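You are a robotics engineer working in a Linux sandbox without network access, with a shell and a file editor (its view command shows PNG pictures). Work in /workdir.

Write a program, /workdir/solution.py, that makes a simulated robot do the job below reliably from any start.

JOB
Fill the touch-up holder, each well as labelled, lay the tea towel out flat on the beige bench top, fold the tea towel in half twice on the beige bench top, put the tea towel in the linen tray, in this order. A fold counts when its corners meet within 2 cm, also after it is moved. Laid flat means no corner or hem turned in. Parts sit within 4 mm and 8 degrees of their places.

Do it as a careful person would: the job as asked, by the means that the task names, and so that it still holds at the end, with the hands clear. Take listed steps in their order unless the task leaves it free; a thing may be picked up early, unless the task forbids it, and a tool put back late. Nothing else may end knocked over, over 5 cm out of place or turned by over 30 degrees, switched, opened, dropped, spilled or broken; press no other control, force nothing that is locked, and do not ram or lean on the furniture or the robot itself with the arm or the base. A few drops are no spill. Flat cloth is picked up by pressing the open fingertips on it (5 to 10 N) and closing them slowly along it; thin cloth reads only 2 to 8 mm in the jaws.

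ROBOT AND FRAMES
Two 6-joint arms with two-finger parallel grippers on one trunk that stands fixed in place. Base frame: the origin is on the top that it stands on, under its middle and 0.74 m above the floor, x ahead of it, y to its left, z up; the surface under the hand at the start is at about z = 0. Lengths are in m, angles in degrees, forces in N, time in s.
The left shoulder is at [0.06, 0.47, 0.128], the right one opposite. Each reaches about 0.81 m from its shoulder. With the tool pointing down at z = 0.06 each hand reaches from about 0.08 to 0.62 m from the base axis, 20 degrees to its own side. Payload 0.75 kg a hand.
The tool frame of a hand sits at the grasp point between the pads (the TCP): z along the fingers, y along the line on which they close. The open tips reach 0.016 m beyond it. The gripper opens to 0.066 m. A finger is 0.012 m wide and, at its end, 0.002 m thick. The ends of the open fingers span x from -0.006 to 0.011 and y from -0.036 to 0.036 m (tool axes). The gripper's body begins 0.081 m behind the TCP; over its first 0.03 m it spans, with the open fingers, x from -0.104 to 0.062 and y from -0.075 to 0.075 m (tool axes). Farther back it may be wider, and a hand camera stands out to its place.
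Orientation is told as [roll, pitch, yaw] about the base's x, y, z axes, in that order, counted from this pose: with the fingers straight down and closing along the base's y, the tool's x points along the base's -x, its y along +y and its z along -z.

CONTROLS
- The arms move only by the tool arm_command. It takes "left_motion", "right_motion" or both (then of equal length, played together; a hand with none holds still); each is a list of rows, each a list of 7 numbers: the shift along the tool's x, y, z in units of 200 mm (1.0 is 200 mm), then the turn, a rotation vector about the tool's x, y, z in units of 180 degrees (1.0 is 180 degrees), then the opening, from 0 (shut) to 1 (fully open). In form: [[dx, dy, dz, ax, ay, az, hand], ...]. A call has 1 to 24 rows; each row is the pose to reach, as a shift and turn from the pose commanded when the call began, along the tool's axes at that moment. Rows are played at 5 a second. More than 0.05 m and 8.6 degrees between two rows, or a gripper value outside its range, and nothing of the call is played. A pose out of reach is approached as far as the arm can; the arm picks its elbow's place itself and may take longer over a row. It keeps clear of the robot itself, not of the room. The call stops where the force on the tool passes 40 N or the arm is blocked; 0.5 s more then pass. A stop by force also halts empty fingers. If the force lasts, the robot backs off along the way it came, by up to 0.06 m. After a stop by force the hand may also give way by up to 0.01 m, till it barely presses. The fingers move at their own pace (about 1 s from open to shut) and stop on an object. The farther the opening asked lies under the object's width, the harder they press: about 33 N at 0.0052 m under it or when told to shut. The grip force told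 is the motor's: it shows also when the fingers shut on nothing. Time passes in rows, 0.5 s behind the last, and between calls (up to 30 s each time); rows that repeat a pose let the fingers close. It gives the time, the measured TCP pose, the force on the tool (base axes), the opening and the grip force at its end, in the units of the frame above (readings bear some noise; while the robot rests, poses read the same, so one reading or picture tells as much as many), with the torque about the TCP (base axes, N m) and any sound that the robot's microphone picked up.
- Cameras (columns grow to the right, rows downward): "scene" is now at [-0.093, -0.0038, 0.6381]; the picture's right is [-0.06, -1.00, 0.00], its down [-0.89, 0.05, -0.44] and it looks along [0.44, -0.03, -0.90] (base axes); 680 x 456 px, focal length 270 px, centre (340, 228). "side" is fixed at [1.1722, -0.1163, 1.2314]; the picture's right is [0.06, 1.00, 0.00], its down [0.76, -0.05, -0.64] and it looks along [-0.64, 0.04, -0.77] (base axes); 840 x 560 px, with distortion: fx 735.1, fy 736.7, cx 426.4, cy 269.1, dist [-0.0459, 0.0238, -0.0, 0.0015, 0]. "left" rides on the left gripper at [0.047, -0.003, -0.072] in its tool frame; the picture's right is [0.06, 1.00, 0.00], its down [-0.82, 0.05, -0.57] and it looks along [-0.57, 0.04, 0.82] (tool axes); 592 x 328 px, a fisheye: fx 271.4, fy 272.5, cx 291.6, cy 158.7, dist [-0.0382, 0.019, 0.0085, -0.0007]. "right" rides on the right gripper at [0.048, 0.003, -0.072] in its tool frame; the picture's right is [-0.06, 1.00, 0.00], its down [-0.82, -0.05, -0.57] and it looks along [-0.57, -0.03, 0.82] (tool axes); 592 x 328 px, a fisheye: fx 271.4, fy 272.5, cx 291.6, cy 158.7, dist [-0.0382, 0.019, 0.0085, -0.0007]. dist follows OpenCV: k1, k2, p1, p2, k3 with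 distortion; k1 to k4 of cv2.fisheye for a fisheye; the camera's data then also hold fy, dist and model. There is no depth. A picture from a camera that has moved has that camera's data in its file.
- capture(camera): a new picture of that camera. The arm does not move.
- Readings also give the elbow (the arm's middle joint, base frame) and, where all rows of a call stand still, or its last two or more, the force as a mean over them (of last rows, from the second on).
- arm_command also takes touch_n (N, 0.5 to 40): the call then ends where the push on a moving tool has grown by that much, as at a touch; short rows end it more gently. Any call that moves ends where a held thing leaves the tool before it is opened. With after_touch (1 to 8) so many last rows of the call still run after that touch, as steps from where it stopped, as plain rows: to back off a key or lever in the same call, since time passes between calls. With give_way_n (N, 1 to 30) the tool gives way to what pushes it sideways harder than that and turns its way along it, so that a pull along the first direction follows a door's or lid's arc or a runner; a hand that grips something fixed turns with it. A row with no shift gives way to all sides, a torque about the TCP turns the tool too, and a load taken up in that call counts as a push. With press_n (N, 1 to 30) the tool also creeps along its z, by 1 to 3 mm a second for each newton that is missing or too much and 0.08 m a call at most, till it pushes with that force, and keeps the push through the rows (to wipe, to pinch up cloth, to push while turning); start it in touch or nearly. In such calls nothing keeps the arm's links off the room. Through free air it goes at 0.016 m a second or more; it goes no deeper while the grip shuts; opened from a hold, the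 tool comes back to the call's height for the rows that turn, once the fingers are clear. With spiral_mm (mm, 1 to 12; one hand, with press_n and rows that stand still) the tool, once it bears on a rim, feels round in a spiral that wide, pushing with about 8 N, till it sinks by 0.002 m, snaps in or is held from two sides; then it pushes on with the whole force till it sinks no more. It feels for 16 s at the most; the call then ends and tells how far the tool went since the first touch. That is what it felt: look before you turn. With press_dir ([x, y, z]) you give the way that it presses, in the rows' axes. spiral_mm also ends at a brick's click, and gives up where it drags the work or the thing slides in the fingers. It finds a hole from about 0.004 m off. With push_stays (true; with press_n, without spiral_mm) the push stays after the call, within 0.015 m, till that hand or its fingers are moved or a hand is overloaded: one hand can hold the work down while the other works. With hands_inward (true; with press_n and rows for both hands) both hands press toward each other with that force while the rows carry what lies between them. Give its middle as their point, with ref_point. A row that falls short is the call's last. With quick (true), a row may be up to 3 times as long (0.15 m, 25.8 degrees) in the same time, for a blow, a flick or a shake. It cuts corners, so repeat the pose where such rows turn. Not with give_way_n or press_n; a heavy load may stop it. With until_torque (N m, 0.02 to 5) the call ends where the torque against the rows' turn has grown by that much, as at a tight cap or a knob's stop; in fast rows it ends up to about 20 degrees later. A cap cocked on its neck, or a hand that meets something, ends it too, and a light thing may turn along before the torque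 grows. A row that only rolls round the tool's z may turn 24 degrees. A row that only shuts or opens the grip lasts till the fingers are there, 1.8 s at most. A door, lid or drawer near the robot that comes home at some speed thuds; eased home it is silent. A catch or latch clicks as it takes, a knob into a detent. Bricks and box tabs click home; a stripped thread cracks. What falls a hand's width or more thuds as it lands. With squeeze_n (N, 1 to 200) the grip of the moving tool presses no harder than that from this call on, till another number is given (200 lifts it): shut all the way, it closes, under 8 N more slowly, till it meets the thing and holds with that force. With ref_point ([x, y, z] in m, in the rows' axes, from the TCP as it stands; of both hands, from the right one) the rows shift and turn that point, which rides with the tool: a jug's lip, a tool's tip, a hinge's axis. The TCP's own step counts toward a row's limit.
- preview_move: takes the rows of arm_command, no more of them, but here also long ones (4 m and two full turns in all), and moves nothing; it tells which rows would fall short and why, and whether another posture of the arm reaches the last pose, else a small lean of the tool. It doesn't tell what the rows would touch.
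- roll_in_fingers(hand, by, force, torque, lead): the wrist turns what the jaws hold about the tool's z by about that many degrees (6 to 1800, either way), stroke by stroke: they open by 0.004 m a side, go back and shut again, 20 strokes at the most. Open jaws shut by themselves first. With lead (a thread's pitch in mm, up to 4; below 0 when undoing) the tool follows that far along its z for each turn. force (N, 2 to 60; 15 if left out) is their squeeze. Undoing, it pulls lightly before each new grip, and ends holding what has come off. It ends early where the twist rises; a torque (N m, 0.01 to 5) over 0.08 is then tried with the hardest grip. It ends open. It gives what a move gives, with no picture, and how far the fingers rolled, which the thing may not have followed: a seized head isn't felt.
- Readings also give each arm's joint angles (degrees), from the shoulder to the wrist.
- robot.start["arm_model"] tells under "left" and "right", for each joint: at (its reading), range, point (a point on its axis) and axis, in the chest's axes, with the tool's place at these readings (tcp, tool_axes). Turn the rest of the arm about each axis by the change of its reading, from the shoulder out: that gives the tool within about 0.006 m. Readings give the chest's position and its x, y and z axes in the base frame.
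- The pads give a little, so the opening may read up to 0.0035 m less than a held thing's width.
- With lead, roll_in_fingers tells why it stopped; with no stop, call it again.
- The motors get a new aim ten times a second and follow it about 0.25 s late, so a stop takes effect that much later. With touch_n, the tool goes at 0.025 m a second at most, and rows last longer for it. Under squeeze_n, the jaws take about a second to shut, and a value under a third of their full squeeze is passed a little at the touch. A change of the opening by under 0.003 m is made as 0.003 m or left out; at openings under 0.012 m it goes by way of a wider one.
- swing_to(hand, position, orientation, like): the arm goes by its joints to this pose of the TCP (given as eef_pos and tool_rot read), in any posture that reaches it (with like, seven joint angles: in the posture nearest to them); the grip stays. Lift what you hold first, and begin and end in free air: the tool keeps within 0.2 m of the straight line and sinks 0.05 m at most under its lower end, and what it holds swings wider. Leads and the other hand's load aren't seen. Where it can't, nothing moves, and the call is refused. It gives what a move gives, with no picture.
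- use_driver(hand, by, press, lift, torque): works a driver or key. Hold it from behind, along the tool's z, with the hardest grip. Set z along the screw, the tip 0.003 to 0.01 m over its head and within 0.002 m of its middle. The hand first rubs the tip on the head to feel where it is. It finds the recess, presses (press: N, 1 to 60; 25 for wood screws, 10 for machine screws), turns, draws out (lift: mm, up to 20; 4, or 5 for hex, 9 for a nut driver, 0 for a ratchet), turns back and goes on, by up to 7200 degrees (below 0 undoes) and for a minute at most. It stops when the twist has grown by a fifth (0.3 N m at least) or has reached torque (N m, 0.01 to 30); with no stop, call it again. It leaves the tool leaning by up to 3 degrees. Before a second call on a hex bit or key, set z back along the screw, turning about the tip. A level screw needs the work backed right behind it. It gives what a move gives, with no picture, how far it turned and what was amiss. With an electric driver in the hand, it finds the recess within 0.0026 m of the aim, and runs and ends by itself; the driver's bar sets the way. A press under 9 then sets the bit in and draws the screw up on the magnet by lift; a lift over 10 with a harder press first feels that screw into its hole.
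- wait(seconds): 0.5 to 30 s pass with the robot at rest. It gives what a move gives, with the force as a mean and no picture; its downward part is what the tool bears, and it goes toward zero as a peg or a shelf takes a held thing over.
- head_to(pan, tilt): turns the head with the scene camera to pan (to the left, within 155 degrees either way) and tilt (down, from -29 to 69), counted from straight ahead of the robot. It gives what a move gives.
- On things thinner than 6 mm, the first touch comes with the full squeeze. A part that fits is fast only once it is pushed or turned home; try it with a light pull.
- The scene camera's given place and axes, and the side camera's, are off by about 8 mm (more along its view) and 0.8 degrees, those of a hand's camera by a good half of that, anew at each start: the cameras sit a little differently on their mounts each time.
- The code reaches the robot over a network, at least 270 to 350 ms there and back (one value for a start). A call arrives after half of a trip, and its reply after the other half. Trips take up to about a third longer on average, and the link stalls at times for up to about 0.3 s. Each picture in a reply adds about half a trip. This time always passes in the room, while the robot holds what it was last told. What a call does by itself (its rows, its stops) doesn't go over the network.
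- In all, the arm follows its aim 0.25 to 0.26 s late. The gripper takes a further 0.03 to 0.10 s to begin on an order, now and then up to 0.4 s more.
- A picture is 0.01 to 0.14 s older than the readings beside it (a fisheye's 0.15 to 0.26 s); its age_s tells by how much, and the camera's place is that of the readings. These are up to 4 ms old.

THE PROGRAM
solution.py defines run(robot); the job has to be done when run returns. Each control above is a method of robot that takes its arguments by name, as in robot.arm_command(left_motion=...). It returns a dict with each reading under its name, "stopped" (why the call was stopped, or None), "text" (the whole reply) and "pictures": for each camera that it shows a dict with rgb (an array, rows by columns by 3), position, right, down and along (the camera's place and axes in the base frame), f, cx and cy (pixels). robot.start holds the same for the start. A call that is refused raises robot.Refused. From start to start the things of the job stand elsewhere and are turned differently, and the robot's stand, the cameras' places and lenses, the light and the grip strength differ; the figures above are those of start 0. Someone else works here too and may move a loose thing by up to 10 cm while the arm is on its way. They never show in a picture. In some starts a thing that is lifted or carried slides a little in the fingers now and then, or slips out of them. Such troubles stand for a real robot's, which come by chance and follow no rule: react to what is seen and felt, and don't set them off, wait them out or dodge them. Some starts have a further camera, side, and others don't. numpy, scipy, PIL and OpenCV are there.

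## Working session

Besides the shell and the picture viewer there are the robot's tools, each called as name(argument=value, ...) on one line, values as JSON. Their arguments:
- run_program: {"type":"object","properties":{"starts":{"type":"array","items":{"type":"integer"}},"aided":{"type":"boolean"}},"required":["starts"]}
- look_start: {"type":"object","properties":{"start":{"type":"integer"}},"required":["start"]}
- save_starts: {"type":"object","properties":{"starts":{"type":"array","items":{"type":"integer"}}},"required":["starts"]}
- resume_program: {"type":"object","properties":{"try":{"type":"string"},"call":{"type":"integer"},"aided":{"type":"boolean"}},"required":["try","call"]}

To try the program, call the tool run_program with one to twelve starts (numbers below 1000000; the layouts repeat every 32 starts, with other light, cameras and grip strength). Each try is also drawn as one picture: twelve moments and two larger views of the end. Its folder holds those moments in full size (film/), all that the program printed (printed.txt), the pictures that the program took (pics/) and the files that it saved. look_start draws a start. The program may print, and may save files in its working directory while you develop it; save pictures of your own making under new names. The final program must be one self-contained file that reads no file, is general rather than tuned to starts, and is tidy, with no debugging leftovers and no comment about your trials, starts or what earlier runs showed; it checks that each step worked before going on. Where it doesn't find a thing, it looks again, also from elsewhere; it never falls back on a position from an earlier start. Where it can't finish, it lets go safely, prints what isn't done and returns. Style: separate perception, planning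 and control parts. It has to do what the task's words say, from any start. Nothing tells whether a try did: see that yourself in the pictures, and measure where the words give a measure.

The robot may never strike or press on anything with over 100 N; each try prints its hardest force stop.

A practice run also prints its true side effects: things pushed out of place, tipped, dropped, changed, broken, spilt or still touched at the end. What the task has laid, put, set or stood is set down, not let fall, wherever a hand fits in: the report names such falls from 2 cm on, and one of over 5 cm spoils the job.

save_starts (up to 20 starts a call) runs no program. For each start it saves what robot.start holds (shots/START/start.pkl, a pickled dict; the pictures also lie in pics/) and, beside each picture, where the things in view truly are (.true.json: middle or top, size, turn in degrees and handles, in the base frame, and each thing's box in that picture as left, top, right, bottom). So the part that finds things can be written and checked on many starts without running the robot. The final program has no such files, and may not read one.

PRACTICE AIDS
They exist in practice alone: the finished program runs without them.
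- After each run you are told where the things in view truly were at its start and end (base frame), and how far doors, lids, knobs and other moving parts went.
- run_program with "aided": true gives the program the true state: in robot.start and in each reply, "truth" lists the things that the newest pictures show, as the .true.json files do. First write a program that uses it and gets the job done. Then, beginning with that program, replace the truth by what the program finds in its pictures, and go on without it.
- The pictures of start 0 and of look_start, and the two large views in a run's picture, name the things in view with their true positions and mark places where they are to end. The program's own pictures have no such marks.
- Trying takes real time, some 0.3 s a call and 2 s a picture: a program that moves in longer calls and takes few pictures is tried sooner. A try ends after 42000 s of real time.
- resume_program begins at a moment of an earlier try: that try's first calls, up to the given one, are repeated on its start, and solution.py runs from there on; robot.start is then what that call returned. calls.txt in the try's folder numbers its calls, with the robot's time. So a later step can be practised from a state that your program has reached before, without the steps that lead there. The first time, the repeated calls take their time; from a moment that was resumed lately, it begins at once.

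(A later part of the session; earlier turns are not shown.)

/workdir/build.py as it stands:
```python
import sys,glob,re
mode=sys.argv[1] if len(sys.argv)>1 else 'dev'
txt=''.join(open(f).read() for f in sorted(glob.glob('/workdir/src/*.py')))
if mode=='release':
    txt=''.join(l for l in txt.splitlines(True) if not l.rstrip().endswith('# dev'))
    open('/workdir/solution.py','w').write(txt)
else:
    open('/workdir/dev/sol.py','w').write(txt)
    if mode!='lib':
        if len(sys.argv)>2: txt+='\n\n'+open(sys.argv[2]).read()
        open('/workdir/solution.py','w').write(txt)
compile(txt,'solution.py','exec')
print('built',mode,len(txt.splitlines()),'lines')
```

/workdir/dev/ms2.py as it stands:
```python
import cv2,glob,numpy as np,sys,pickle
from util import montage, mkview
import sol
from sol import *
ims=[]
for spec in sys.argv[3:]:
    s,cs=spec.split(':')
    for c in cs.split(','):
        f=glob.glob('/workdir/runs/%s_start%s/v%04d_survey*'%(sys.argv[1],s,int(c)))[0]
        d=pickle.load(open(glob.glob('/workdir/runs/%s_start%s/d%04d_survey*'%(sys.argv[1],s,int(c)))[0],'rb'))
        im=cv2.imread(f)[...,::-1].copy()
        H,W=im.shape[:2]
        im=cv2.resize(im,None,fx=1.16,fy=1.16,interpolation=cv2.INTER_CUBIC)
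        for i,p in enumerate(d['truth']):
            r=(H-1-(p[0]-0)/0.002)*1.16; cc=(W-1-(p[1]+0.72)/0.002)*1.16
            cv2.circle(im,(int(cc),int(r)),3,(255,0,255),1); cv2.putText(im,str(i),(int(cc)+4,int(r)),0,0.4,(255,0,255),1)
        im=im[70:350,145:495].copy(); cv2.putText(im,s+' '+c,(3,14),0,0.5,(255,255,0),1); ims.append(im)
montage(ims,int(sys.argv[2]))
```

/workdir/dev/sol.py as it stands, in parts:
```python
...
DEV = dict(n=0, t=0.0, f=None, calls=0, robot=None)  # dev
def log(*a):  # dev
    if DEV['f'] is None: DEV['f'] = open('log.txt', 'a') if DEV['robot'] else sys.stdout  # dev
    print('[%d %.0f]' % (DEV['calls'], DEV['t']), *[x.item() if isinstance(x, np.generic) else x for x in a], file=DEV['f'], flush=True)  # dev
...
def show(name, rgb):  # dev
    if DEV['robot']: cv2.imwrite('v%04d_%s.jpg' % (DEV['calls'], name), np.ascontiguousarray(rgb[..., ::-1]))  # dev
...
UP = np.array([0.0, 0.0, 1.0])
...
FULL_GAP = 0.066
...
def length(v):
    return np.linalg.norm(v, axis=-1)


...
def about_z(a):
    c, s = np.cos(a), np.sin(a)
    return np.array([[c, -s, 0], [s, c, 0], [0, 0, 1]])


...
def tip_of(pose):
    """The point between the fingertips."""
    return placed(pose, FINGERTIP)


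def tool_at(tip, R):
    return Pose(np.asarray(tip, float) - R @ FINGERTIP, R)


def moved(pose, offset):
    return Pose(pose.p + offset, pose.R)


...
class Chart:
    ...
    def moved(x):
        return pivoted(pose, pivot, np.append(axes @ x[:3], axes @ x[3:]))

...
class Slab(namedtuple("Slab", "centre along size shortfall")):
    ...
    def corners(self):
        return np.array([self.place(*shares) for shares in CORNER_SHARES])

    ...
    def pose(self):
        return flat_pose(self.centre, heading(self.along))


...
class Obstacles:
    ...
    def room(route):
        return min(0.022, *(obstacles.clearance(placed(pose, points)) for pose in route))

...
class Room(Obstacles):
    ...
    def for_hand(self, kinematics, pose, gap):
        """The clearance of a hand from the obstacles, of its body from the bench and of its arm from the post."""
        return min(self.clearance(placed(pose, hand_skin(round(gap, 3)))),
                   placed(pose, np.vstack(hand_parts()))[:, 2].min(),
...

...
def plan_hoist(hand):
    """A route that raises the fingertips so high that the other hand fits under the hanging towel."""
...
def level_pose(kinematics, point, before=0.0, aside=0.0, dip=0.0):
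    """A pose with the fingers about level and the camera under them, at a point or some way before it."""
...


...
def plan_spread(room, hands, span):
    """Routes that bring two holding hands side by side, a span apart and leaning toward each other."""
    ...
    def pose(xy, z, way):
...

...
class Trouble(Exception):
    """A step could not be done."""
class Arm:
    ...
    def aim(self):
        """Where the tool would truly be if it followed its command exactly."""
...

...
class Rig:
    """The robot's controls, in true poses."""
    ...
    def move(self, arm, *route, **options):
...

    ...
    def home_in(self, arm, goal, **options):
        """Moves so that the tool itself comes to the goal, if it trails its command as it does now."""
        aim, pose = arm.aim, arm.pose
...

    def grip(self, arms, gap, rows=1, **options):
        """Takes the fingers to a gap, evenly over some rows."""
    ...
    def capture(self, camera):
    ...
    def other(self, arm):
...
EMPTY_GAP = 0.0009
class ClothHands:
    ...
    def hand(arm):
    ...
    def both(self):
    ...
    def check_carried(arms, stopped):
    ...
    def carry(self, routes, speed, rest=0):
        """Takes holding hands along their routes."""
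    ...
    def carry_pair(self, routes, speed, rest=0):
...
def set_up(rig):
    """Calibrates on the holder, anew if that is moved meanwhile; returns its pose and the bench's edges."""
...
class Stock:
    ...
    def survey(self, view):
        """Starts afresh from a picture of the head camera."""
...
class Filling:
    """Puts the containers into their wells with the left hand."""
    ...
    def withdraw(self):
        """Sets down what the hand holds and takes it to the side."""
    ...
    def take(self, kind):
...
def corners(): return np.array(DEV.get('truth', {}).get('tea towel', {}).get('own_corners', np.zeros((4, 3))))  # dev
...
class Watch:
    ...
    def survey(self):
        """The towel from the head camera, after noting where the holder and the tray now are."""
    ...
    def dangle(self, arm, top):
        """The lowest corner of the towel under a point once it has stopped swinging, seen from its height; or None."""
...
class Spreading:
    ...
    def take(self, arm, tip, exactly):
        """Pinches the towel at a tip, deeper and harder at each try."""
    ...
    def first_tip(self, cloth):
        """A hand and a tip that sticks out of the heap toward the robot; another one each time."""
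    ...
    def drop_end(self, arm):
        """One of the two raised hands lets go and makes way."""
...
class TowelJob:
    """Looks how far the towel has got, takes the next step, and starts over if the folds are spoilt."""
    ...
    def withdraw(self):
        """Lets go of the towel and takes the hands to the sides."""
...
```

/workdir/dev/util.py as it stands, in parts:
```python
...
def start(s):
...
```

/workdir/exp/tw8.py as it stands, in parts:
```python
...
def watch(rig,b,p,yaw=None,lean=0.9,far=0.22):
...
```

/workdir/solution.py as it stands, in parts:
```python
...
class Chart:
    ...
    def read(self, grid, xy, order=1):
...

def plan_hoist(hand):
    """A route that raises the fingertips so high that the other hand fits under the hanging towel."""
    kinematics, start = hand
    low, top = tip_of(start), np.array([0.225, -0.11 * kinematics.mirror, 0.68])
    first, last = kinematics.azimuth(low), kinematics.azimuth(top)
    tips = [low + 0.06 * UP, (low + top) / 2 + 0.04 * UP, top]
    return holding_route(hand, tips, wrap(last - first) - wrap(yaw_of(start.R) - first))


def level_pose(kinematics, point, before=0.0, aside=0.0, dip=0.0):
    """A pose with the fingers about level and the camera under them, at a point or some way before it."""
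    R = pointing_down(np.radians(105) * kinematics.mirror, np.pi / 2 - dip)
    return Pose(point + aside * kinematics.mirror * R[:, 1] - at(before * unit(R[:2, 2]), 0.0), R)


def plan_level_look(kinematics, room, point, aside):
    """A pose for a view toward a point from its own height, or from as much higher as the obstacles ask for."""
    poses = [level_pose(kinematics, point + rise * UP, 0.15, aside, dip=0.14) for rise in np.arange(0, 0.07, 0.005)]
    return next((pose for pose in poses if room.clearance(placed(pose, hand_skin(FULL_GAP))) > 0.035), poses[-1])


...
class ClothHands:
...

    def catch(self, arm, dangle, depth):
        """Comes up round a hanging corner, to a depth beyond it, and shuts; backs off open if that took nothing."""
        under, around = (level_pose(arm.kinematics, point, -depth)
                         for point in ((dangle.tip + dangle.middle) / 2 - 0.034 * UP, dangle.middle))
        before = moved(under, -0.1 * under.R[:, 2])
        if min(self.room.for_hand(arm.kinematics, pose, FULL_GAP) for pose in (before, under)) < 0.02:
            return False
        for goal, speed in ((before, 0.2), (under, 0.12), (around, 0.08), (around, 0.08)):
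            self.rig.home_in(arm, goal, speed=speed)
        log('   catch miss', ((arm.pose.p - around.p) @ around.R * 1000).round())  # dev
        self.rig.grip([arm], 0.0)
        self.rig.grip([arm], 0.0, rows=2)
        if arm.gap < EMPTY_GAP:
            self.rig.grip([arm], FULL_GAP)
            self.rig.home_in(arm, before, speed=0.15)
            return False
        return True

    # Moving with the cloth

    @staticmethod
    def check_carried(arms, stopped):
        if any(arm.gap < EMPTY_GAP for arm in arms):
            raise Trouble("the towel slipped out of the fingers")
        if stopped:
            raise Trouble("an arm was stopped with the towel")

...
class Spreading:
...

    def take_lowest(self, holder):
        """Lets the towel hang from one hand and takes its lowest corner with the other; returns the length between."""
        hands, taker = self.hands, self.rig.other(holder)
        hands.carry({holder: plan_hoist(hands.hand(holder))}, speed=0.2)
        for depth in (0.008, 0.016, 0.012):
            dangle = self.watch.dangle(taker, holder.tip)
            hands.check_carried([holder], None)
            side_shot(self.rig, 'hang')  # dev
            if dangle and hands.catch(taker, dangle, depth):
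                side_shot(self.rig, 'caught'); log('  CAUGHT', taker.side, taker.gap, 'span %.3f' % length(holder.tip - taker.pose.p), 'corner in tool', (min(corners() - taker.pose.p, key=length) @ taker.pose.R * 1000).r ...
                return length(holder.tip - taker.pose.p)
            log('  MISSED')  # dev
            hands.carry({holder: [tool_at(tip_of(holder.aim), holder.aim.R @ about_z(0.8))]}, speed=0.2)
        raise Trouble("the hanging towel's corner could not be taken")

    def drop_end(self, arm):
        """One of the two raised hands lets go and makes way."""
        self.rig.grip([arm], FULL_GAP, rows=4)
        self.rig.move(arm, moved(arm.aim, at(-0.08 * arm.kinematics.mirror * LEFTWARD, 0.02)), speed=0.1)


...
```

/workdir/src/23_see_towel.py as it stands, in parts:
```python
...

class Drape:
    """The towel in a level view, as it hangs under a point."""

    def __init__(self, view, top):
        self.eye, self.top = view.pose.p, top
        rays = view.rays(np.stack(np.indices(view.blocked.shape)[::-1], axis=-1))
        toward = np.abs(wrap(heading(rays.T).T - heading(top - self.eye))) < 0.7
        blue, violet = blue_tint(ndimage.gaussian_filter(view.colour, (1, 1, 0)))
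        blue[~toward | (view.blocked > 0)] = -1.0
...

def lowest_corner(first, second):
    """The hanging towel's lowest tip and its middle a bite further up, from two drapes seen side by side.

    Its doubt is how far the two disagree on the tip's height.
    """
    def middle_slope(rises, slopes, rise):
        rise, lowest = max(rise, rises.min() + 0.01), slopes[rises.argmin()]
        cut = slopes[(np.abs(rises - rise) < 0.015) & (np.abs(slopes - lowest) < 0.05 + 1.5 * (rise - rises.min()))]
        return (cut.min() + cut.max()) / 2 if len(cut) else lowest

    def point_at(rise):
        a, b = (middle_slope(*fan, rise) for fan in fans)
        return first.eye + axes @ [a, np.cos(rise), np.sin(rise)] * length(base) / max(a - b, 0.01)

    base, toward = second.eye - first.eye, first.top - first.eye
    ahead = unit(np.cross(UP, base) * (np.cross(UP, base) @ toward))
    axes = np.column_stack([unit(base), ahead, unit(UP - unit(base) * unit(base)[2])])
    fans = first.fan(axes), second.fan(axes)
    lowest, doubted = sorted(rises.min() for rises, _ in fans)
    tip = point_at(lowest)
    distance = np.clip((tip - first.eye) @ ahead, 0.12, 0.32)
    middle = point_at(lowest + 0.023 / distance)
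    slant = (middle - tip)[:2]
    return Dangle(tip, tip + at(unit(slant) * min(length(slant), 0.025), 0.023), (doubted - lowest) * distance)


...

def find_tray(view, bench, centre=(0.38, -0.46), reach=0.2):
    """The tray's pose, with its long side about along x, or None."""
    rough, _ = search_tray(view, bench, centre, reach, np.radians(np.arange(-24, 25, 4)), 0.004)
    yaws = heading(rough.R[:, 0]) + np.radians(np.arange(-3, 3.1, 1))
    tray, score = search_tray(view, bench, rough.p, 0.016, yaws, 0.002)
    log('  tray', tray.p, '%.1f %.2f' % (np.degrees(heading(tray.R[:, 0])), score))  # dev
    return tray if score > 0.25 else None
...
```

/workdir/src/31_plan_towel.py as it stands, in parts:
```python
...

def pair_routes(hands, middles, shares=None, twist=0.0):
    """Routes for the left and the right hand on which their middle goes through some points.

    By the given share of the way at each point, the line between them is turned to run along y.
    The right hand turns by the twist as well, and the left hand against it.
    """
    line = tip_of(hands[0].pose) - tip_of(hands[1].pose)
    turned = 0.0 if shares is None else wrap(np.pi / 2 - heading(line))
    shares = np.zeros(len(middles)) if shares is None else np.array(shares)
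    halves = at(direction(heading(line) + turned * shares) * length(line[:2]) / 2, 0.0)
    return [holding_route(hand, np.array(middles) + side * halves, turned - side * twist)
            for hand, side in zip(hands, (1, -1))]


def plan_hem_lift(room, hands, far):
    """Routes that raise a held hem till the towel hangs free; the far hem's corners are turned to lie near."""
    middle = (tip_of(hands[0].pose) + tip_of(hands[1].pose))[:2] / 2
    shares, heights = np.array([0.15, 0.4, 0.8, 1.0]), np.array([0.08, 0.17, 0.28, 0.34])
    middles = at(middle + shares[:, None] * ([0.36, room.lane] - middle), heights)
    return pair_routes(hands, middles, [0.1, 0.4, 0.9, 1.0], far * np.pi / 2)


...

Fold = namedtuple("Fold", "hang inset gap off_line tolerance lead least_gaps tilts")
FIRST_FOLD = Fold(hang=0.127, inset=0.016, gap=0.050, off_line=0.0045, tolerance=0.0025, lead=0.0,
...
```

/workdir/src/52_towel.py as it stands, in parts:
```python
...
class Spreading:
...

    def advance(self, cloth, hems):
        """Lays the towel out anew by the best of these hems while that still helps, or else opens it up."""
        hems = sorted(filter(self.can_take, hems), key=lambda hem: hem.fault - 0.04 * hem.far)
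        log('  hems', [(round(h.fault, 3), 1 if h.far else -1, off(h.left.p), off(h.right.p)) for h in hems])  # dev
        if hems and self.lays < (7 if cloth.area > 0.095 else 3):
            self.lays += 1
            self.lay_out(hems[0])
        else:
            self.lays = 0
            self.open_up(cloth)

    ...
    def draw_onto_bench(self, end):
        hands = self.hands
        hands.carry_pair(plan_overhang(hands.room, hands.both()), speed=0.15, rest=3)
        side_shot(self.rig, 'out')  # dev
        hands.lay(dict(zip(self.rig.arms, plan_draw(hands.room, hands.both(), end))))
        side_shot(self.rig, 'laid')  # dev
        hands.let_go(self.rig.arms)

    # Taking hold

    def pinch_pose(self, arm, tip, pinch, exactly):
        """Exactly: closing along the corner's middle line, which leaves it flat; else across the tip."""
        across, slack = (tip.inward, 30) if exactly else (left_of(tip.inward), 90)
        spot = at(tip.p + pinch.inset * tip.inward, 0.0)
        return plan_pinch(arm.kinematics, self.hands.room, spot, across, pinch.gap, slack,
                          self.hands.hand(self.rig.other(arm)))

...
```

```bash
cd /workdir && for r in 082 084; do echo $r caught $(cat runs/${r}_*/log.txt | grep -c CAUGHT) missed $(cat runs/${r}_*/log.txt | grep -c MISSED) slipped $(cat runs/${r}_*/log.txt | grep -c "TROUBLE the towel slipped"); done; python3 - <<'EOF'
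import re
s=open('/workdir/runs/082_start32/solution.py').read()
for a,b in (('    def catch(','    # Moving with the cloth'),('def level_pose','def plan_level_look'),('def lowest_corner','def find_tray'),('    def take_lowest','    def drop_end'),('def plan_hoist','def level_pose')):
    i=s.index(a); print(s[i:s.index(b,i)])
EOF
echo ------------- NEW; python3 - <<'EOF'
s=open('/workdir/src/23_see_towel.py').read()
i=s.index('class Drape'); print(s[i-200:s.index('def find_tray')])
EOF
```

```text
082 caught 49 missed 33 slipped 3
084 caught 43 missed 45 slipped 5
    def catch(self, arm, corner, bite):
        """Comes up round a hanging corner and shuts on it; backs off open if that took nothing."""
        under, around = (level_pose(arm.kinematics, corner + height * UP) for height in (-0.02, bite))
        before = moved(under, -0.1 * under.R[:, 2])
        if min(self.room.for_hand(arm.kinematics, pose, FULL_GAP) for pose in (before, under)) < 0.02:
            return False
        for goal, speed in ((before, 0.2), (under, 0.12), (around, 0.08), (around, 0.08)):
            self.rig.home_in(arm, goal, speed=speed)
        log('   catch miss', ((arm.pose.p - around.p) @ around.R * 1000).round())  # dev
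        self.rig.grip([arm], 0.0)
        self.rig.grip([arm], 0.0, rows=2)
        if arm.gap < EMPTY_GAP:
            self.rig.grip([arm], FULL_GAP)
            self.rig.home_in(arm, before, speed=0.15)
            return False
        return True


------------- NEW
short', (short * 1000).round(), 'angles', np.degrees([c.angle for c in tips]).round())  # dev
    return (np.abs(short) < [0.026, 0.020] * 2).all() and max(tip.angle for tip in tips) < BLUNT_CORNER


class Drape:
    """The towel in a level view, as it hangs under a point."""

    def __init__(self, view, top):
        self.eye, self.top = view.pose.p, top
        rays = view.rays(np.stack(np.indices(view.blocked.shape)[::-1], axis=-1))
        toward = np.abs(wrap(heading(rays.T).T - heading(top - self.eye))) < 0.7
        blue, violet = blue_tint(ndimage.gaussian_filter(view.colour, (1, 1, 0)))
        blue[~toward | (view.blocked > 0)] = -1.0
        cyan = (blue > 0.03) & (violet < 0.51)
        mask = (blue > -0.015) & (ndimage.distance_transform_edt(~cyan) < 28)
        labels, _ = ndimage.label(ndimage.distance_transform_edt(~mask) < 7)
        sizes = np.bincount(labels[cyan], minlength=labels.max() + 1)
        body = sizes[labels] >= max(sizes.max(), 300)
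        by_finger = ndimage.binary_dilation(view.blocked, iterations=3) & (rays[..., 2] > 0.05)
        cut_off = np.isin(labels, labels[by_finger & (ndimage.distance_transform_edt(~body) < 100)])
        mask &= body | (cut_off & (sizes[labels] > 4))
        self.rays = rays[mask]
        im = np.where(view.blocked[..., None] > 0, view.rgb // 2, view.rgb).astype(np.uint8); im[mask ^ ndimage.binary_erosion(mask)] = (255, 0, 0)  # dev
        for c in view.project(corners()): cv2.circle(im, (int(np.clip(c[0], -99, 999)), int(np.clip(c[1], -99, 999))), 3, (255, 0, 255), 1)  # dev
        show('drape', im); dump('drape', dict(view=view_state(view), top=top, truth=corners())); self.im = im; self.view = view  # dev

    def height(self):
        """The height of its lowest point, if that is straight under the top."""
        return self.eye[2] + length((self.top - self.eye)[:2]) * (self.rays[:, 2] / length(self.rays[:, :2])).min()

    def fan(self, axes):
        """For each ray to the cloth: how far the plane through it and the first axis is raised, and its slope in it."""
        aside, ahead, up = (self.rays @ axes).T
        return np.arctan2(up, ahead), aside / np.hypot(up, ahead)


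Dangle = namedtuple("Dangle", "tip middle doubt")


def lowest_corner(first, second):
    """The hanging towel's lowest tip and its middle a bite further up, from two drapes seen side by side.

    Its doubt is how far the two disagree on the tip's height.
    """
    def middle_slope(rises, slopes, rise):
        rise, lowest = max(rise, rises.min() + 0.01), slopes[rises.argmin()]
        cut = slopes[(np.abs(rises - rise) < 0.015) & (np.abs(slopes - lowest) < 0.05 + 1.5 * (rise - rises.min()))]
        return (cut.min() + cut.max()) / 2 if len(cut) else lowest

    def point_at(rise):
        a, b = (middle_slope(*fan, rise) for fan in fans)
        return first.eye + axes @ [a, np.cos(rise), np.sin(rise)] * length(base) / max(a - b, 0.01)

    base, toward = second.eye - first.eye, first.top - first.eye
    ahead = unit(np.cross(UP, base) * (np.cross(UP, base) @ toward))
    axes = np.column_stack([unit(base), ahead, unit(UP - unit(base) * unit(base)[2])])
    fans = first.fan(axes), second.fan(axes)
    lowest, doubted = sorted(rises.min() for rises, _ in fans)
    tip = point_at(lowest)
    distance = np.clip((tip - first.eye) @ ahead, 0.12, 0.32)
    middle = point_at(lowest + 0.023 / distance)
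    slant = (middle - tip)[:2]
    return Dangle(tip, tip + at(unit(slant) * min(length(slant), 0.025), 0.023), (doubted - lowest) * distance)


def tray_parts(tray):
    sides = np.array([-1, 1])
    return [placed(tray, box(TRAY_HALF[0] * sides, TRAY_HALF[1] * sides, (0.0, TRAY_HEIGHT)))]


def search_tray(view, bench, centre, reach, yaws, cell):
    """The tray's pose within reach of a place, by its pale inside and its bright rim, and how well they show."""
    stamp = Chart.around((0, 0), 0.21, cell)
    chart = Chart.around(centre, reach + 0.21, cell)
    colours, seen = chart.draw(view, view.colour, TRAY_HEIGHT)
    blue, _ = blue_tint(colours)
    light = np.log(colours.sum(axis=-1) + 30)
    over_bench = view.on_level(view.project(at(chart.places, TRAY_HEIGHT)), 0.0)[..., 0] < bench[0] - 0.01
    seen = ndimage.binary_erosion(seen, iterations=3) & (blue < 0.0)
    pale = np.clip((blue + 0.105) / 0.02, -1, 1) * (seen & over_bench)
    bright = np.clip((light - ndimage.gaussian_filter(light, 0.004 / cell)) / 0.04, -1, 1) * seen
    best = (-np.inf, None)
    for yaw in yaws:
        out = (np.abs(stamp.places @ about_z(yaw)[:2, :2]) - TRAY_HALF).max(axis=-1)
        zones = [(pale, (out < -0.004) & (out > -0.04), 0.25), (pale, (out > 0.004) & (out < 0.035), -0.25),
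                 (bright, np.abs(out) <= max(cell / 2, 0.001), 0.5)]
        score = sum(weight * cv2.matchTemplate(feature.astype(np.float32), (zone / zone.sum()).astype(np.float32),
                                               cv2.TM_CCORR) for feature, zone, weight in zones)
        index = np.unravel_index(score.argmax(), score.shape)
        if score[index] > best[0]:
            best = (score[index], flat_pose(chart.low + cell * np.array(index) - stamp.low, yaw))
    return best[1], best[0]


Traceback (most recent call last):
  File "<stdin>", line 4, in <module>
ValueError: substring not found
```

```bash
cd /workdir && sed -n 240,290p runs/084_start32/calls.txt | cut -c1-260
```

```text
240 397.7 s capture
241 399.8 s arm_command
242 400.2 s capture
243 400.7 s capture
244 402.2 s arm_command
245 404.0 s arm_command
246 405.5 s arm_command
247 406.7 s arm_command
248 409.1 s arm_command
249 410.4 s arm_command
250 412.3 s arm_command
251 413.9 s arm_command
252 416.1 s arm_command
253 418.2 s arm_command
254 423.1 s wait
255 423.4 s capture
256 426.0 s arm_command
257 426.3 s capture
258 428.4 s arm_command
259 428.7 s capture
260 429.3 s capture
261 430.9 s arm_command
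262 432.9 s arm_command
263 434.4 s arm_command
264 435.5 s arm_command
265 437.9 s arm_command
266 439.2 s arm_command
267 441.0 s arm_command
268 442.7 s arm_command
269 444.9 s arm_command
270 447.0 s arm_command
271 451.9 s wait
272 452.3 s capture
273 454.8 s arm_command
274 455.1 s capture
275 457.2 s arm_command
276 457.5 s capture
277 458.1 s capture
278 459.7 s arm_command
279 461.6 s arm_command
280 463.0 s arm_command
281 464.1 s arm_command
282 470.0 s arm_command
283 480.9 s arm_command
284 482.8 s arm_command
285 484.6 s arm_command
286 486.8 s arm_command
287 487.1 s capture
288 492.2 s arm_command
289 495.9 s arm_command
290 499.3 s arm_command
```

```bash
cd /workdir/dev && python3 ms2.py 084 4 41:305,351,389,435,484 54:342,382,430,472,510,553 34:345,390,429,468,511 && echo ok
```

```text
ok
```

View /workdir/tmp/a.png

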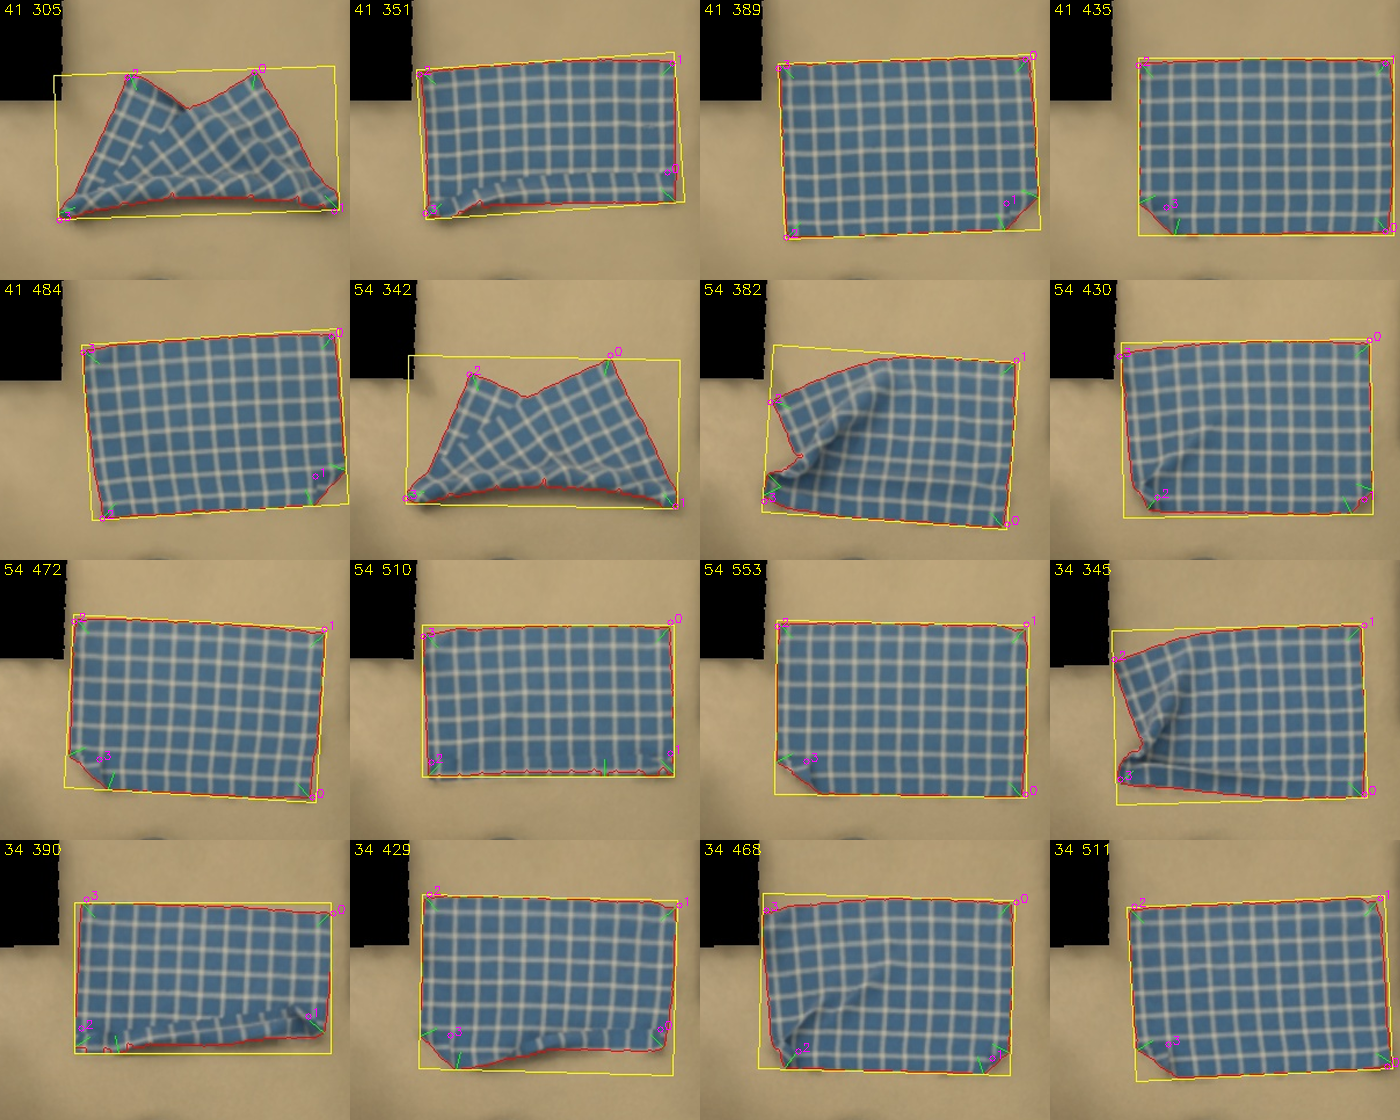

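```bash
cd /workdir && python3 dev/tl.py '082*' | grep -E "start|laid|SHUT" | grep -v " f1 " | sed -E 's/ Tl[0-9.]+//g; s/ Tr[0-9.]+//g' | cut -c1-130; python3 - <<'EOF'
s=open('/workdir/tmp/src_before_edge/31_plan_towel.py').read()
i=s.index('def plan_hem_lift') if 'def plan_hem_lift' in s else s.index('def pair_routes'); print(s[i:s.index('Fold = namedtuple')])
s=open('/workdir/tmp/src_before_edge/52_towel.py').read()
i=s.index('    def advance'); print(s[i:s.index('    # Taking hold')])
EOF
```

```text
082_start32 F@362 
082_start33 F@384 
   [333 585] f0 open 0.58: H1 laid 
   [377 670] f0 open 0.97: [ 8 10 20 20 ][135 115 118 97 ] [ 8 10 20 20 ][135 115 118 97 ] H-1,1 laid 
   [423 771] f0 open 0.96: [16 12 13 46 ][133 110 112 95 ] [16 12 13 46 ][133 110 112 95 ] H1,-1 laid 
   [472 876] f0 open 0.97: [17 12 21 40 ][141 109 114 118 ] [17 12 21 40 ][141 109 114 118 ] H-1,1 laid 
   [525 991] f0 open 0.98: [21 12 14 19 ][121 105 117 105 ] [21 12 14 19 ][121 105 117 105 ] H1,-1 laid 
   [570 1088] f0 open 1.0: [14 9 17 23 ][126 106 108 109 ] [14 9 17 23 ][126 106 108 109 ] H-1,1 laid
082_start34 !the polish jar is not where it was {'name' F@379 
   [309 505] f0 open 0.56: H1 laid 
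   [347 575] f0 open 0.73: H-1,1 laid 
   [391 659] f0 open 0.85: [17 59 20 54 ][102 124 95 107 ] [17 59 20 54 ][102 124 95 107 ] H1,-1 laid 
   [434 746] f0 open 0.98: [11 13 21 12 ][109 100 106 108 ] smooth [13 13 13 6 ][111 96 107 115 ] SHUT [0.0026, 0.0026] 
082_start36 F@379 
   [342 576] f0 open 0.56: H1 laid 
   [483 833] f0 open 0.59: H1,1 laid 
082_start37 !the polish jar is not where it was {'name' !the arm was stopped on its way {'name': 'c F@425 
   [318 537] f0 open 0.56: H1 laid 
   [363 626] f0 open 0.85: [ 2 57 12 47 ][ 97 106 118 114 ] [ 2 57 12 47 ][ 97 106 118 114 ] H-1,1 laid 
   [414 741] f0 open 0.99: [16 11 7 5 ][107 114 95 102 ] [16 11 7 5 ][107 114 95 102 ] SHUT [0.0026, 0.0026] 
082_start38 F@352 
   [328 519] f0 open 0.57: H1 laid 
   [371 601] f0 open 0.84: H-1,1 laid 
   [425 709] f0 open 0.98: [31 16 15 13 ][104 122 106 94 ] [31 16 15 13 ][104 122 106 94 ] H1,-1 laid 
   [473 805] f0 open 0.99: [18 7 24 17 ][102 109 113 109 ] smooth [18 9 9 11 ][105 110 104 109 ] SHUT [0.0027, 0.0023] 
082_start39 F@380 
   [371 626] f0 open 0.55: H1,1 laid 
   [411 708] f0 open 0.7: H1,-1 laid 
   [454 790] f0 open 0.83: H-1,1 laid 
   [493 867] f0 open 0.99: [33 18 3 12 ][108 137 107 99 ] [33 18 3 12 ][108 137 107 99 ] H1,-1 laid 
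   [536 959] f0 open 0.98: [24 18 21 19 ][104 136 109 114 ] [24 18 21 19 ][104 136 109 114 ] H1,-1 laid 
   [589 1063] f0 open 0.97: [24 19 46 25 ][107 136 113 162 ] [24 19 46 25 ][107 136 113 162 ] H-1,1 laid
082_start40 F@369 
   [430 746] f0 open 0.59: H1 laid 
   [473 840] f0 open 0.86: H-1,1 laid 
   [514 927] f0 open 0.98: [20 16 11 16 ][107 117 101 110 ] [20 16 11 16 ][107 117 101 110 ] SHUT [0.0031, 0.0029] 
082_start41 !the cavity paint pot is not in the fingers !there is no room to take the cavity paint  !there is no room to take the 
082_start43 F@377 
   [407 647] f0 open 0.57: H1 laid 
   [446 730] f0 open 0.85: H-1,1 laid 
   [489 812] f0 open 0.95: [24 40 10 20 ][114 101 96 103 ] [24 40 10 20 ][114 101 96 103 ] H1,-1 laid 
   [532 907] f0 open 0.97: [11 16 28 12 ][115 93 110 113 ] [11 16 28 12 ][115 93 110 113 ] H-1,1 laid 
   [578 1015] f0 open 0.97: [20 13 15 13 ][114 109 107 117 ] smooth [18 11 4 12 ][112 108 103 112 ] SHUT [0.0064, 0.0025] 
082_start52 F@356 
   [307 493] f0 open 0.6: H1 laid 
   [346 564] f0 open 0.76: H-1,1 laid 
   [389 644] f0 open 0.95: H1,-1,-1 laid 
   [430 716] f0 open 1.0: [17 11 17 12 ][118 111 110 101 ] smooth [16 14 10 7 ][116 117 112 104 ] SHUT [0.0025, 0.0027] 
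082_start54 F@359 
   [324 528] f0 open 0.54: H1 laid 
   [380 640] f0 open 0.73: H1,-1,1 laid 
   [420 718] f0 open 0.78: H-1,1 laid 
   [472 817] f0 open 0.97: H1,-1,-1 laid 
   [511 895] f0 open 0.99: [15 7 18 5 ][107 113 112 113 ] smooth [14 12 6 4 ][106 111 105 116 ] SHUT [0.0025, 0.0025] 
def plan_hem_lift(room, hands, way):
    """Routes that raise a held hem to where it hangs free, ready to be laid out toward +x (way 1) or -x (way -1)."""
    middle = (tip_of(hands[0].pose) + tip_of(hands[1].pose))[:2] / 2
    shares, heights = np.array([0.15, 0.4, 0.8, 1.0]), np.array([0.08, 0.17, 0.28, 0.33])
    options = []
    for x in (0.125, 0.145, 0.17) if way > 0 else (0.49, 0.47, 0.44):
        middles = at(middle + shares[:, None] * ([x, room.lane] - middle), heights)
        options.append(pair_routes(hands, middles, [0.1, 0.4, 0.9, 1.0]))
        if all(room.for_route(hand.kinematics, route[-3:]) > 0.02 for hand, route in zip(hands, options[-1])):
            break
    return options[-1]


def plan_lay(room, hands, end, top):
    """Poses for two hands that lay hanging cloth out from a height, stopping short of the right arm's foot.

    They sink slowly at first, so that its lower corners slide on the bench and are not turned under.
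    """
    start = np.mean([tip_of(hand.pose) for hand in hands], axis=0)[:2]
    shares, heights = np.array([(0.0, 1.0), (0.36, 0.76), (0.64, 0.57), (0.83, 0.38), (0.95, 0.21), (1.0, 0.145)]).T
    options = []
    for shift in np.arange(5)[:, None] * [0.015, 0.01]:
        middles = at(start + shares[:, None] * (shift + end - start), heights * top)
        routes = [route[2::3] for route in pair_routes(hands, middles)]
        clearance = min(room.for_route(hand.kinematics, route[-3:]) for hand, route in zip(hands, routes))
        options.append((min(clearance, 0.014) - 0.02 * shift[0], routes))
    return max(options, key=lambda option: option[0])[1]


def plan_stroke(kinematics, room, tip, outward):
    """Poses for shut fingers that stroke along a hem toward its corner; None if they do not fit."""
    start = at(tip.p + 0.022 * tip.inward, 0.001)
    pose = plan_pinch(kinematics, room, at(start[:2] + 0.016 * outward, 0.001), outward, 0.0, 90)
    return pose and [moved(pose, at(-back * outward, 0.0)) for back in (0.016, 0.0)]



    def advance(self, cloth, hems):
        """Lays the towel out anew by the best of these hems while that still helps, or else opens it up."""
        hems = sorted(filter(self.can_take, hems), key=lambda hem: hem.fault + 0.012 * (hem.way == self.last_way))
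        log('  hems', [(round(h.fault, 3), h.way, off(h.left.p), off(h.right.p)) for h in hems])  # dev
        if hems and self.lays < (8 if cloth.area > 0.118 else 3):
            self.lays += 1
            for arm, tip in zip(self.rig.arms, (hems[0].left, hems[0].right)):
                self.take(arm, tip, exactly=True)
            self.lay_out(hems[0].way)
        else:
            self.lays = 0
            self.open_up(cloth)
```

```bash
cd /workdir && cat src/40_control.py | sed -n 1,207p; sed -n 1,34p src/00_head.py | grep "# dev" | cut -c1-220; cat exp/r1.py
```

```text
# ======================================================================================
# Control: moving the arms and taking pictures
# ======================================================================================

ROW_TIME = 0.2
MAX_ROWS = 24
MAX_STEP = 0.045
MAX_TURN = np.radians(8.0)


class Trouble(Exception):
    """A step could not be done."""


class Arm:
    """One arm's latest readings and the pose that it was last told to take."""

    def __init__(self, side, reply):
        self.side = side
        self.kinematics = Kinematics(side)
        self.note(reply)
        self.command, self.command_known = self.read, False
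        self.told_gap = min(self.gap, FULL_GAP)
        self.mount = None

    def note(self, reply):
        def reading(name):
            return np.array(reply[self.side + "_" + name], float)

        R = Rotation.from_euler("xyz", reading("tool_rot"), degrees=True).as_matrix() @ FINGERS_DOWN
        self.read = Pose(reading("eef_pos"), R)
        self.angles = reading("joint angles")
        self.joints = self.kinematics.from_readings(self.angles)
        self.gap = float(reading("finger_gap"))
        self.force, self.torque = reading("contact_force"), reading("ft_torque")

    @property
    def pose(self):
        """Where the tool truly is."""
        return self.kinematics.true_pose(self.read, self.joints)

    @property
    def aim(self):
        """Where the tool would truly be if it followed its command exactly."""
        return self.kinematics.true_pose(self.command, self.kinematics.inverse(self.command))

    @property
    def tip(self):
        return tip_of(self.pose)

    @property
    def down(self):
        """The way down in the axes of the next call's rows."""
        return (-UP @ self.command.R).tolist()

    def parts(self):
        return arm_parts(self.kinematics, self.joints + self.kinematics.joint_errors, self.gap)

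    def rows(self, poses, gaps):
        steps = [relative(self.command, pose) for pose in poses]
        return [[*(step.p / 0.2).tolist(), *(Rotation.from_matrix(step.R).as_rotvec() / np.pi).tolist(),
                 float(np.clip(gap / FULL_GAP, 0, 1))] for step, gap in zip(steps, gaps)]


def timed(routes, speed):
    """Poses, one a row, along routes of equally many corners that are to be travelled together."""
    def rows_needed(a, b):
        return max(length(b.p - a.p) / min(speed * ROW_TIME, MAX_STEP), length(turn_between(a.R, b.R)) / MAX_TURN)

    needs = np.max([[rows_needed(a, b) for a, b in zip(route, route[1:])] for route in routes], axis=0)
    reached = np.append(0.0, np.cumsum(needs + 1e-6))
    count = int(np.ceil(reached[-1]))
    places = np.interp(np.arange(1, count + 1) / count * reached[-1], reached, np.arange(len(reached)))
    legs = np.minimum(places.astype(int), len(needs) - 1)
    return [[blend(route[leg], route[leg + 1], place - leg) for leg, place in zip(legs, places)] for route in routes]


def shortfall_in(reply):
    """The most by which a row of a call was out of reach; nil if none was."""
    notes = [str(value) for key, value in reply.items() if "out of reach" in key]
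    return max([1e-4 * len(notes), *map(float, re.findall(r"short by ([\d.]+) m", " ".join(notes)))])


class Rig:
    """The robot's controls, in true poses."""

    def __init__(self, robot):
        self.robot = robot
        self.left, self.right = self.arms = [Arm(side, robot.start) for side in ("left", "right")]
        self.head_mount = Pose(np.zeros(3), np.eye(3))
        self.bench_colours = defaultdict(list)
        DEV['robot'] = robot; DEV['rig'] = self  # dev

    def call(self, control, **arguments):
        DEV['calls'] += 1  # dev
        try:
            reply = getattr(self.robot, control)(**arguments)
        except self.robot.Refused as refusal:
            log('   REFUSED', control, refusal)  # dev
            raise Trouble(f"the robot refused a call: {refusal}") from None
        if "left_eef_pos" in reply:
            for arm in self.arms:
                arm.note(reply)
        DEV['t'] = reply.get('t', DEV['t']); DEV['reply'] = reply  # dev
        if reply.get('truth'): DEV.setdefault('truth', {}).update({t['name']: t for t in reply['truth']})  # dev
        if reply['stopped']: log('   stopped:', reply['stopped'])  # dev
        return reply

    def play(self, tracks, gaps, **options):
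        """Plays each arm's poses (as read) with its openings; returns why it stopped early, if it did."""
        count = len(next(iter(tracks.values())))
        size = int(np.ceil(count / np.ceil(count / MAX_ROWS)))
        for first in range(0, count, size):
            part = slice(first, first + size)
            motions = {arm.side + "_motion": arm.rows(poses[part], gaps[arm][part]) for arm, poses in tracks.items()}
            reply = self.call("arm_command", **motions, **options)
            short = shortfall_in(reply)
            stopped = reply["stopped"] or ("out of reach" if short > 0.012 else None)
            if short: log('   SHORT', [v for k, v in reply.items() if 'out of reach' in k])  # dev
            for arm, poses in tracks.items():
                arm.command, arm.told_gap = poses[part][-1], gaps[arm][part][-1]
                arm.command_known &= not short
                if stopped or "press_n" in options:
                    arm.command, arm.command_known = arm.read, False
            if stopped:
                return stopped
        return None

    def travel(self, routes, speed=0.22, gap=None, rest=0, **options):
        """Takes each arm through its true poses; rest rows at the end stand still."""
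        tracks = timed([[arm.command] + [arm.kinematics.read_pose(pose) for pose in route]
                        for arm, route in routes.items()], speed)
        tracks = {arm: track + track[-1:] * rest for arm, track in zip(routes, tracks)}
        gaps = {arm: [arm.told_gap if gap is None else gap] * len(track) for arm, track in tracks.items()}
        return self.play(tracks, gaps, **options)

    def move(self, arm, *route, **options):
        return self.travel({arm: route}, **options)

    def shift(self, arm, offset, **options):
        """Moves the command by an offset in base axes."""
        aim = arm.aim
        return self.move(arm, Pose(aim.p + offset, aim.R), **options)

    def home_in(self, arm, goal, **options):
        """Moves so that the tool itself comes to the goal, if it trails its command as it does now."""
        aim, pose = arm.aim, arm.pose
        return self.move(arm, Pose(goal.p + aim.p - pose.p, aim.R @ pose.R.T @ goal.R), **options)

    def grip(self, arms, gap, rows=1, **options):
        """Takes the fingers to a gap, evenly over some rows."""
        gaps = {arm: np.linspace(min(arm.gap, FULL_GAP), gap, rows + 1)[1:] for arm in arms}
        return self.play({arm: [arm.command] * rows for arm in arms}, gaps, **options)

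    def swing(self, arm, pose):
        """Goes to a nearby pose by the joints, which also makes the command known again."""
        read = arm.kinematics.read_pose(pose)
        orientation = Rotation.from_matrix(read.R @ FINGERS_DOWN).as_euler("xyz", degrees=True)
        stopped = self.call("swing_to", hand=arm.side, position=read.p.tolist(), orientation=orientation.tolist(),
                            like=arm.angles.tolist())["stopped"]
        arm.command, arm.command_known = (arm.read, False) if stopped else (read, True)
        return stopped

    def regain_command(self, arm):
        if not arm.command_known:
            with contextlib.suppress(Trouble):
                self.swing(arm, arm.aim)

    def capture(self, camera):
        return View(self.call("capture", camera=camera)["pictures"][camera])

    def _balanced(self, view, camera, bare_bench):
        """Sets a view's colours by the bench in it if that lies bare, or else by the camera's earlier pictures."""
        earlier = self.bench_colours[camera]
        bench = bench_colour_in(view) if bare_bench or not earlier else None
        if bench is None:
            bench = np.median(earlier or [BENCH_COLOUR], axis=0)
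        else:
            earlier.append(bench)
        balance(view, bench)
        DEV['view'] = view  # dev
        return view

    def glance(self, arm, bare_bench):
        """A picture from an arm's hand camera, with its own fingers marked as in the way."""
        view = self.capture(arm.side)
        view.pose = compose(arm.pose, arm.mount or relative(arm.read, view.given))
        block(view, [placed(arm.pose, part) for part in finger_parts(arm.gap)], margin=4)
        return self._balanced(view, arm.side, bare_bench)

    def look(self, arm, bare_bench=True):
        """The same with the other arm marked too."""
        view = self.glance(arm, bare_bench)
        block(view, self.other(arm).parts())
        return view

    def overview(self, bare_bench=True):
        """A picture from the head camera, with the arms marked as in the way."""
        view = self.capture("scene")
        view.pose = compose(view.given, self.head_mount)
        block(view, self.left.parts() + self.right.parts())
        return self._balanced(view, "scene", bare_bench)

    def other(self, arm):
        return self.right if arm is self.left else self.left
import os, pickle, sys, time  # dev
np.set_printoptions(suppress=True, precision=4, linewidth=200, legacy='1.25')  # dev
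DEV = dict(n=0, t=0.0, f=None, calls=0, robot=None)  # dev
def log(*a):  # dev
    if DEV['f'] is None: DEV['f'] = open('log.txt', 'a') if DEV['robot'] else sys.stdout  # dev
    print('[%d %.0f]' % (DEV['calls'], DEV['t']), *[x.item() if isinstance(x, np.generic) else x for x in a], file=DEV['f'], flush=True)  # dev
def dump(name, obj):  # dev
    if DEV['robot']: pickle.dump(obj, open('d%04d_%s.pkl' % (DEV['calls'], name), 'wb'))  # dev
def show(name, rgb):  # dev
    if DEV['robot']: cv2.imwrite('v%04d_%s.jpg' % (DEV['calls'], name), np.ascontiguousarray(rgb[..., ::-1]))  # dev
def show_edges(name, view):  # dev
    im = np.where(view.blocked[..., None] > 0, view.rgb // 2 + np.uint8([40, 0, 0]), view.rgb).astype(np.uint8)  # dev
    im = cv2.resize(im, None, fx=2, fy=2, interpolation=cv2.INTER_CUBIC)  # dev
    for (u, v), ok in zip(*DEV['edges']): cv2.circle(im, (int((u * 2 + .5) * 8), int((v * 2 + .5) * 8)), 8, (0, 255, 0) if ok else (255, 0, 0), -1, shift=3)  # dev
    show(name, im); return im  # dev
def view_state(v): return {k: (tuple(x) if isinstance(x, Pose) else x) for k, x in vars(v).items() if k != 'colour'}  # dev
exec(open('/workdir/exp/resume.py').read())
def resume(robot,cal,folds=0):
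    rig=Rig(robot); holder,bench=load_cal(rig,cal); save_cal(rig,holder,bench)
    for a in rig.arms: a.told_gap=FULL_GAP if a.gap>0.02 else 0.0; rig.regain_command(a)
    rig.overview()
    stock=Stock([a.kinematics for a in rig.arms],holder,bench); stock.seated=set(KINDS)
    job=TowelJob(rig,stock); job.folds=folds
    return rig,job
```

```bash
cd /workdir && cat > exp/catch1.py <<'EOF'
def run(robot):
    rng=np.random.default_rng(int(abs(robot.start['left_eef_pos'][0])*10000))
    rig=Rig(robot); stock=Filling(rig,*set_up(rig)).stock
    job=TowelJob(rig,stock); hands,watch,sp=job.hands,job.watch,job.spreading
    DEV['noside']=True
    def rel(arm,i): return ((corners()[i]-arm.pose.p)@arm.pose.R*1000).round().astype(int).tolist()
    def snap(arm,name):
        v=rig.capture(arm.side); show(name,v.rgb)
    while DEV['t']<430:
      try:
        cloth=watch.survey(); holder,tip=sp.first_tip(cloth); sp.take(holder,tip,exactly=False)
        stage=0
        while DEV['t']<430:
            taker=rig.other(holder)
            hands.carry({holder: plan_hoist(hands.hand(holder))}, speed=0.2)
            for k in range(8):
                if DEV['t']>430: return
                d=watch.dangle(taker,holder.tip); hands.check_carried([holder],None)
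                if d:
                    i=length(corners()-d.tip).argmin(); c0=corners()[i]
                    extra,depth,rows=rng.choice([0,0.012]),rng.choice([-0.004,0.012]),rng.choice([1,10])
                    under,around=(level_pose(taker.kinematics,p,-depth) for p in ((d.tip+d.middle)/2-0.034*UP,d.middle+extra*UP))
                    before=moved(under,-0.1*under.R[:,2])
                    if min(hands.room.for_hand(taker.kinematics,p,FULL_GAP) for p in (before,under))>0.02:
                        for goal,speed in ((before,0.2),(under,0.12),(around,0.08),(around,0.08)): rig.home_in(taker,goal,speed=speed)
                        snap(taker,'c_open'); a=rel(taker,i); mv=((corners()[i]-c0)@taker.pose.R*1000).round().astype(int).tolist(); n0=DEV['calls']
                        rig.grip([taker],0.0,rows=rows); rig.grip([taker],0.0,rows=2); g=taker.gap
                        snap(taker,'c_shut'); b=rel(taker,i)
                        rig.move(taker,moved(taker.aim,-0.05*taker.aim.R[:,2]+0.02*UP),speed=0.1,rest=2); rig.capture(taker.side); c=rel(taker,i)
                        log('TRY',dict(n=n0,stage=stage,side=taker.side,extra=float(extra),depth=float(depth),rows=int(rows),err=((c0-d.tip)@around.R*1000).round().astype(int).tolist(),moved=mv,open=a,shut=b,back=c,gap=g,gap2=taker.gap))
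                        if k>=2 and taker.gap>EMPTY_GAP: break
                        rig.grip([taker],FULL_GAP); rig.home_in(taker,before,speed=0.15)
                hands.carry({holder:[tool_at(tip_of(holder.aim),holder.aim.R@about_z(0.8 if k<3 else -0.8))]},speed=0.2)
            else: raise Trouble('none')
            hands.carry_pair(plan_spread(hands.room,hands.both(),length(holder.tip-taker.pose.p)-0.015),speed=0.2,rest=2)
            sp.drop_end(holder); holder=taker; stage+=1
      except Trouble as e:
        log('TROUBLE',e); job.withdraw()
EOF
python3 build.py dev exp/catch1.py
```

```text
built dev 3190 lines
```

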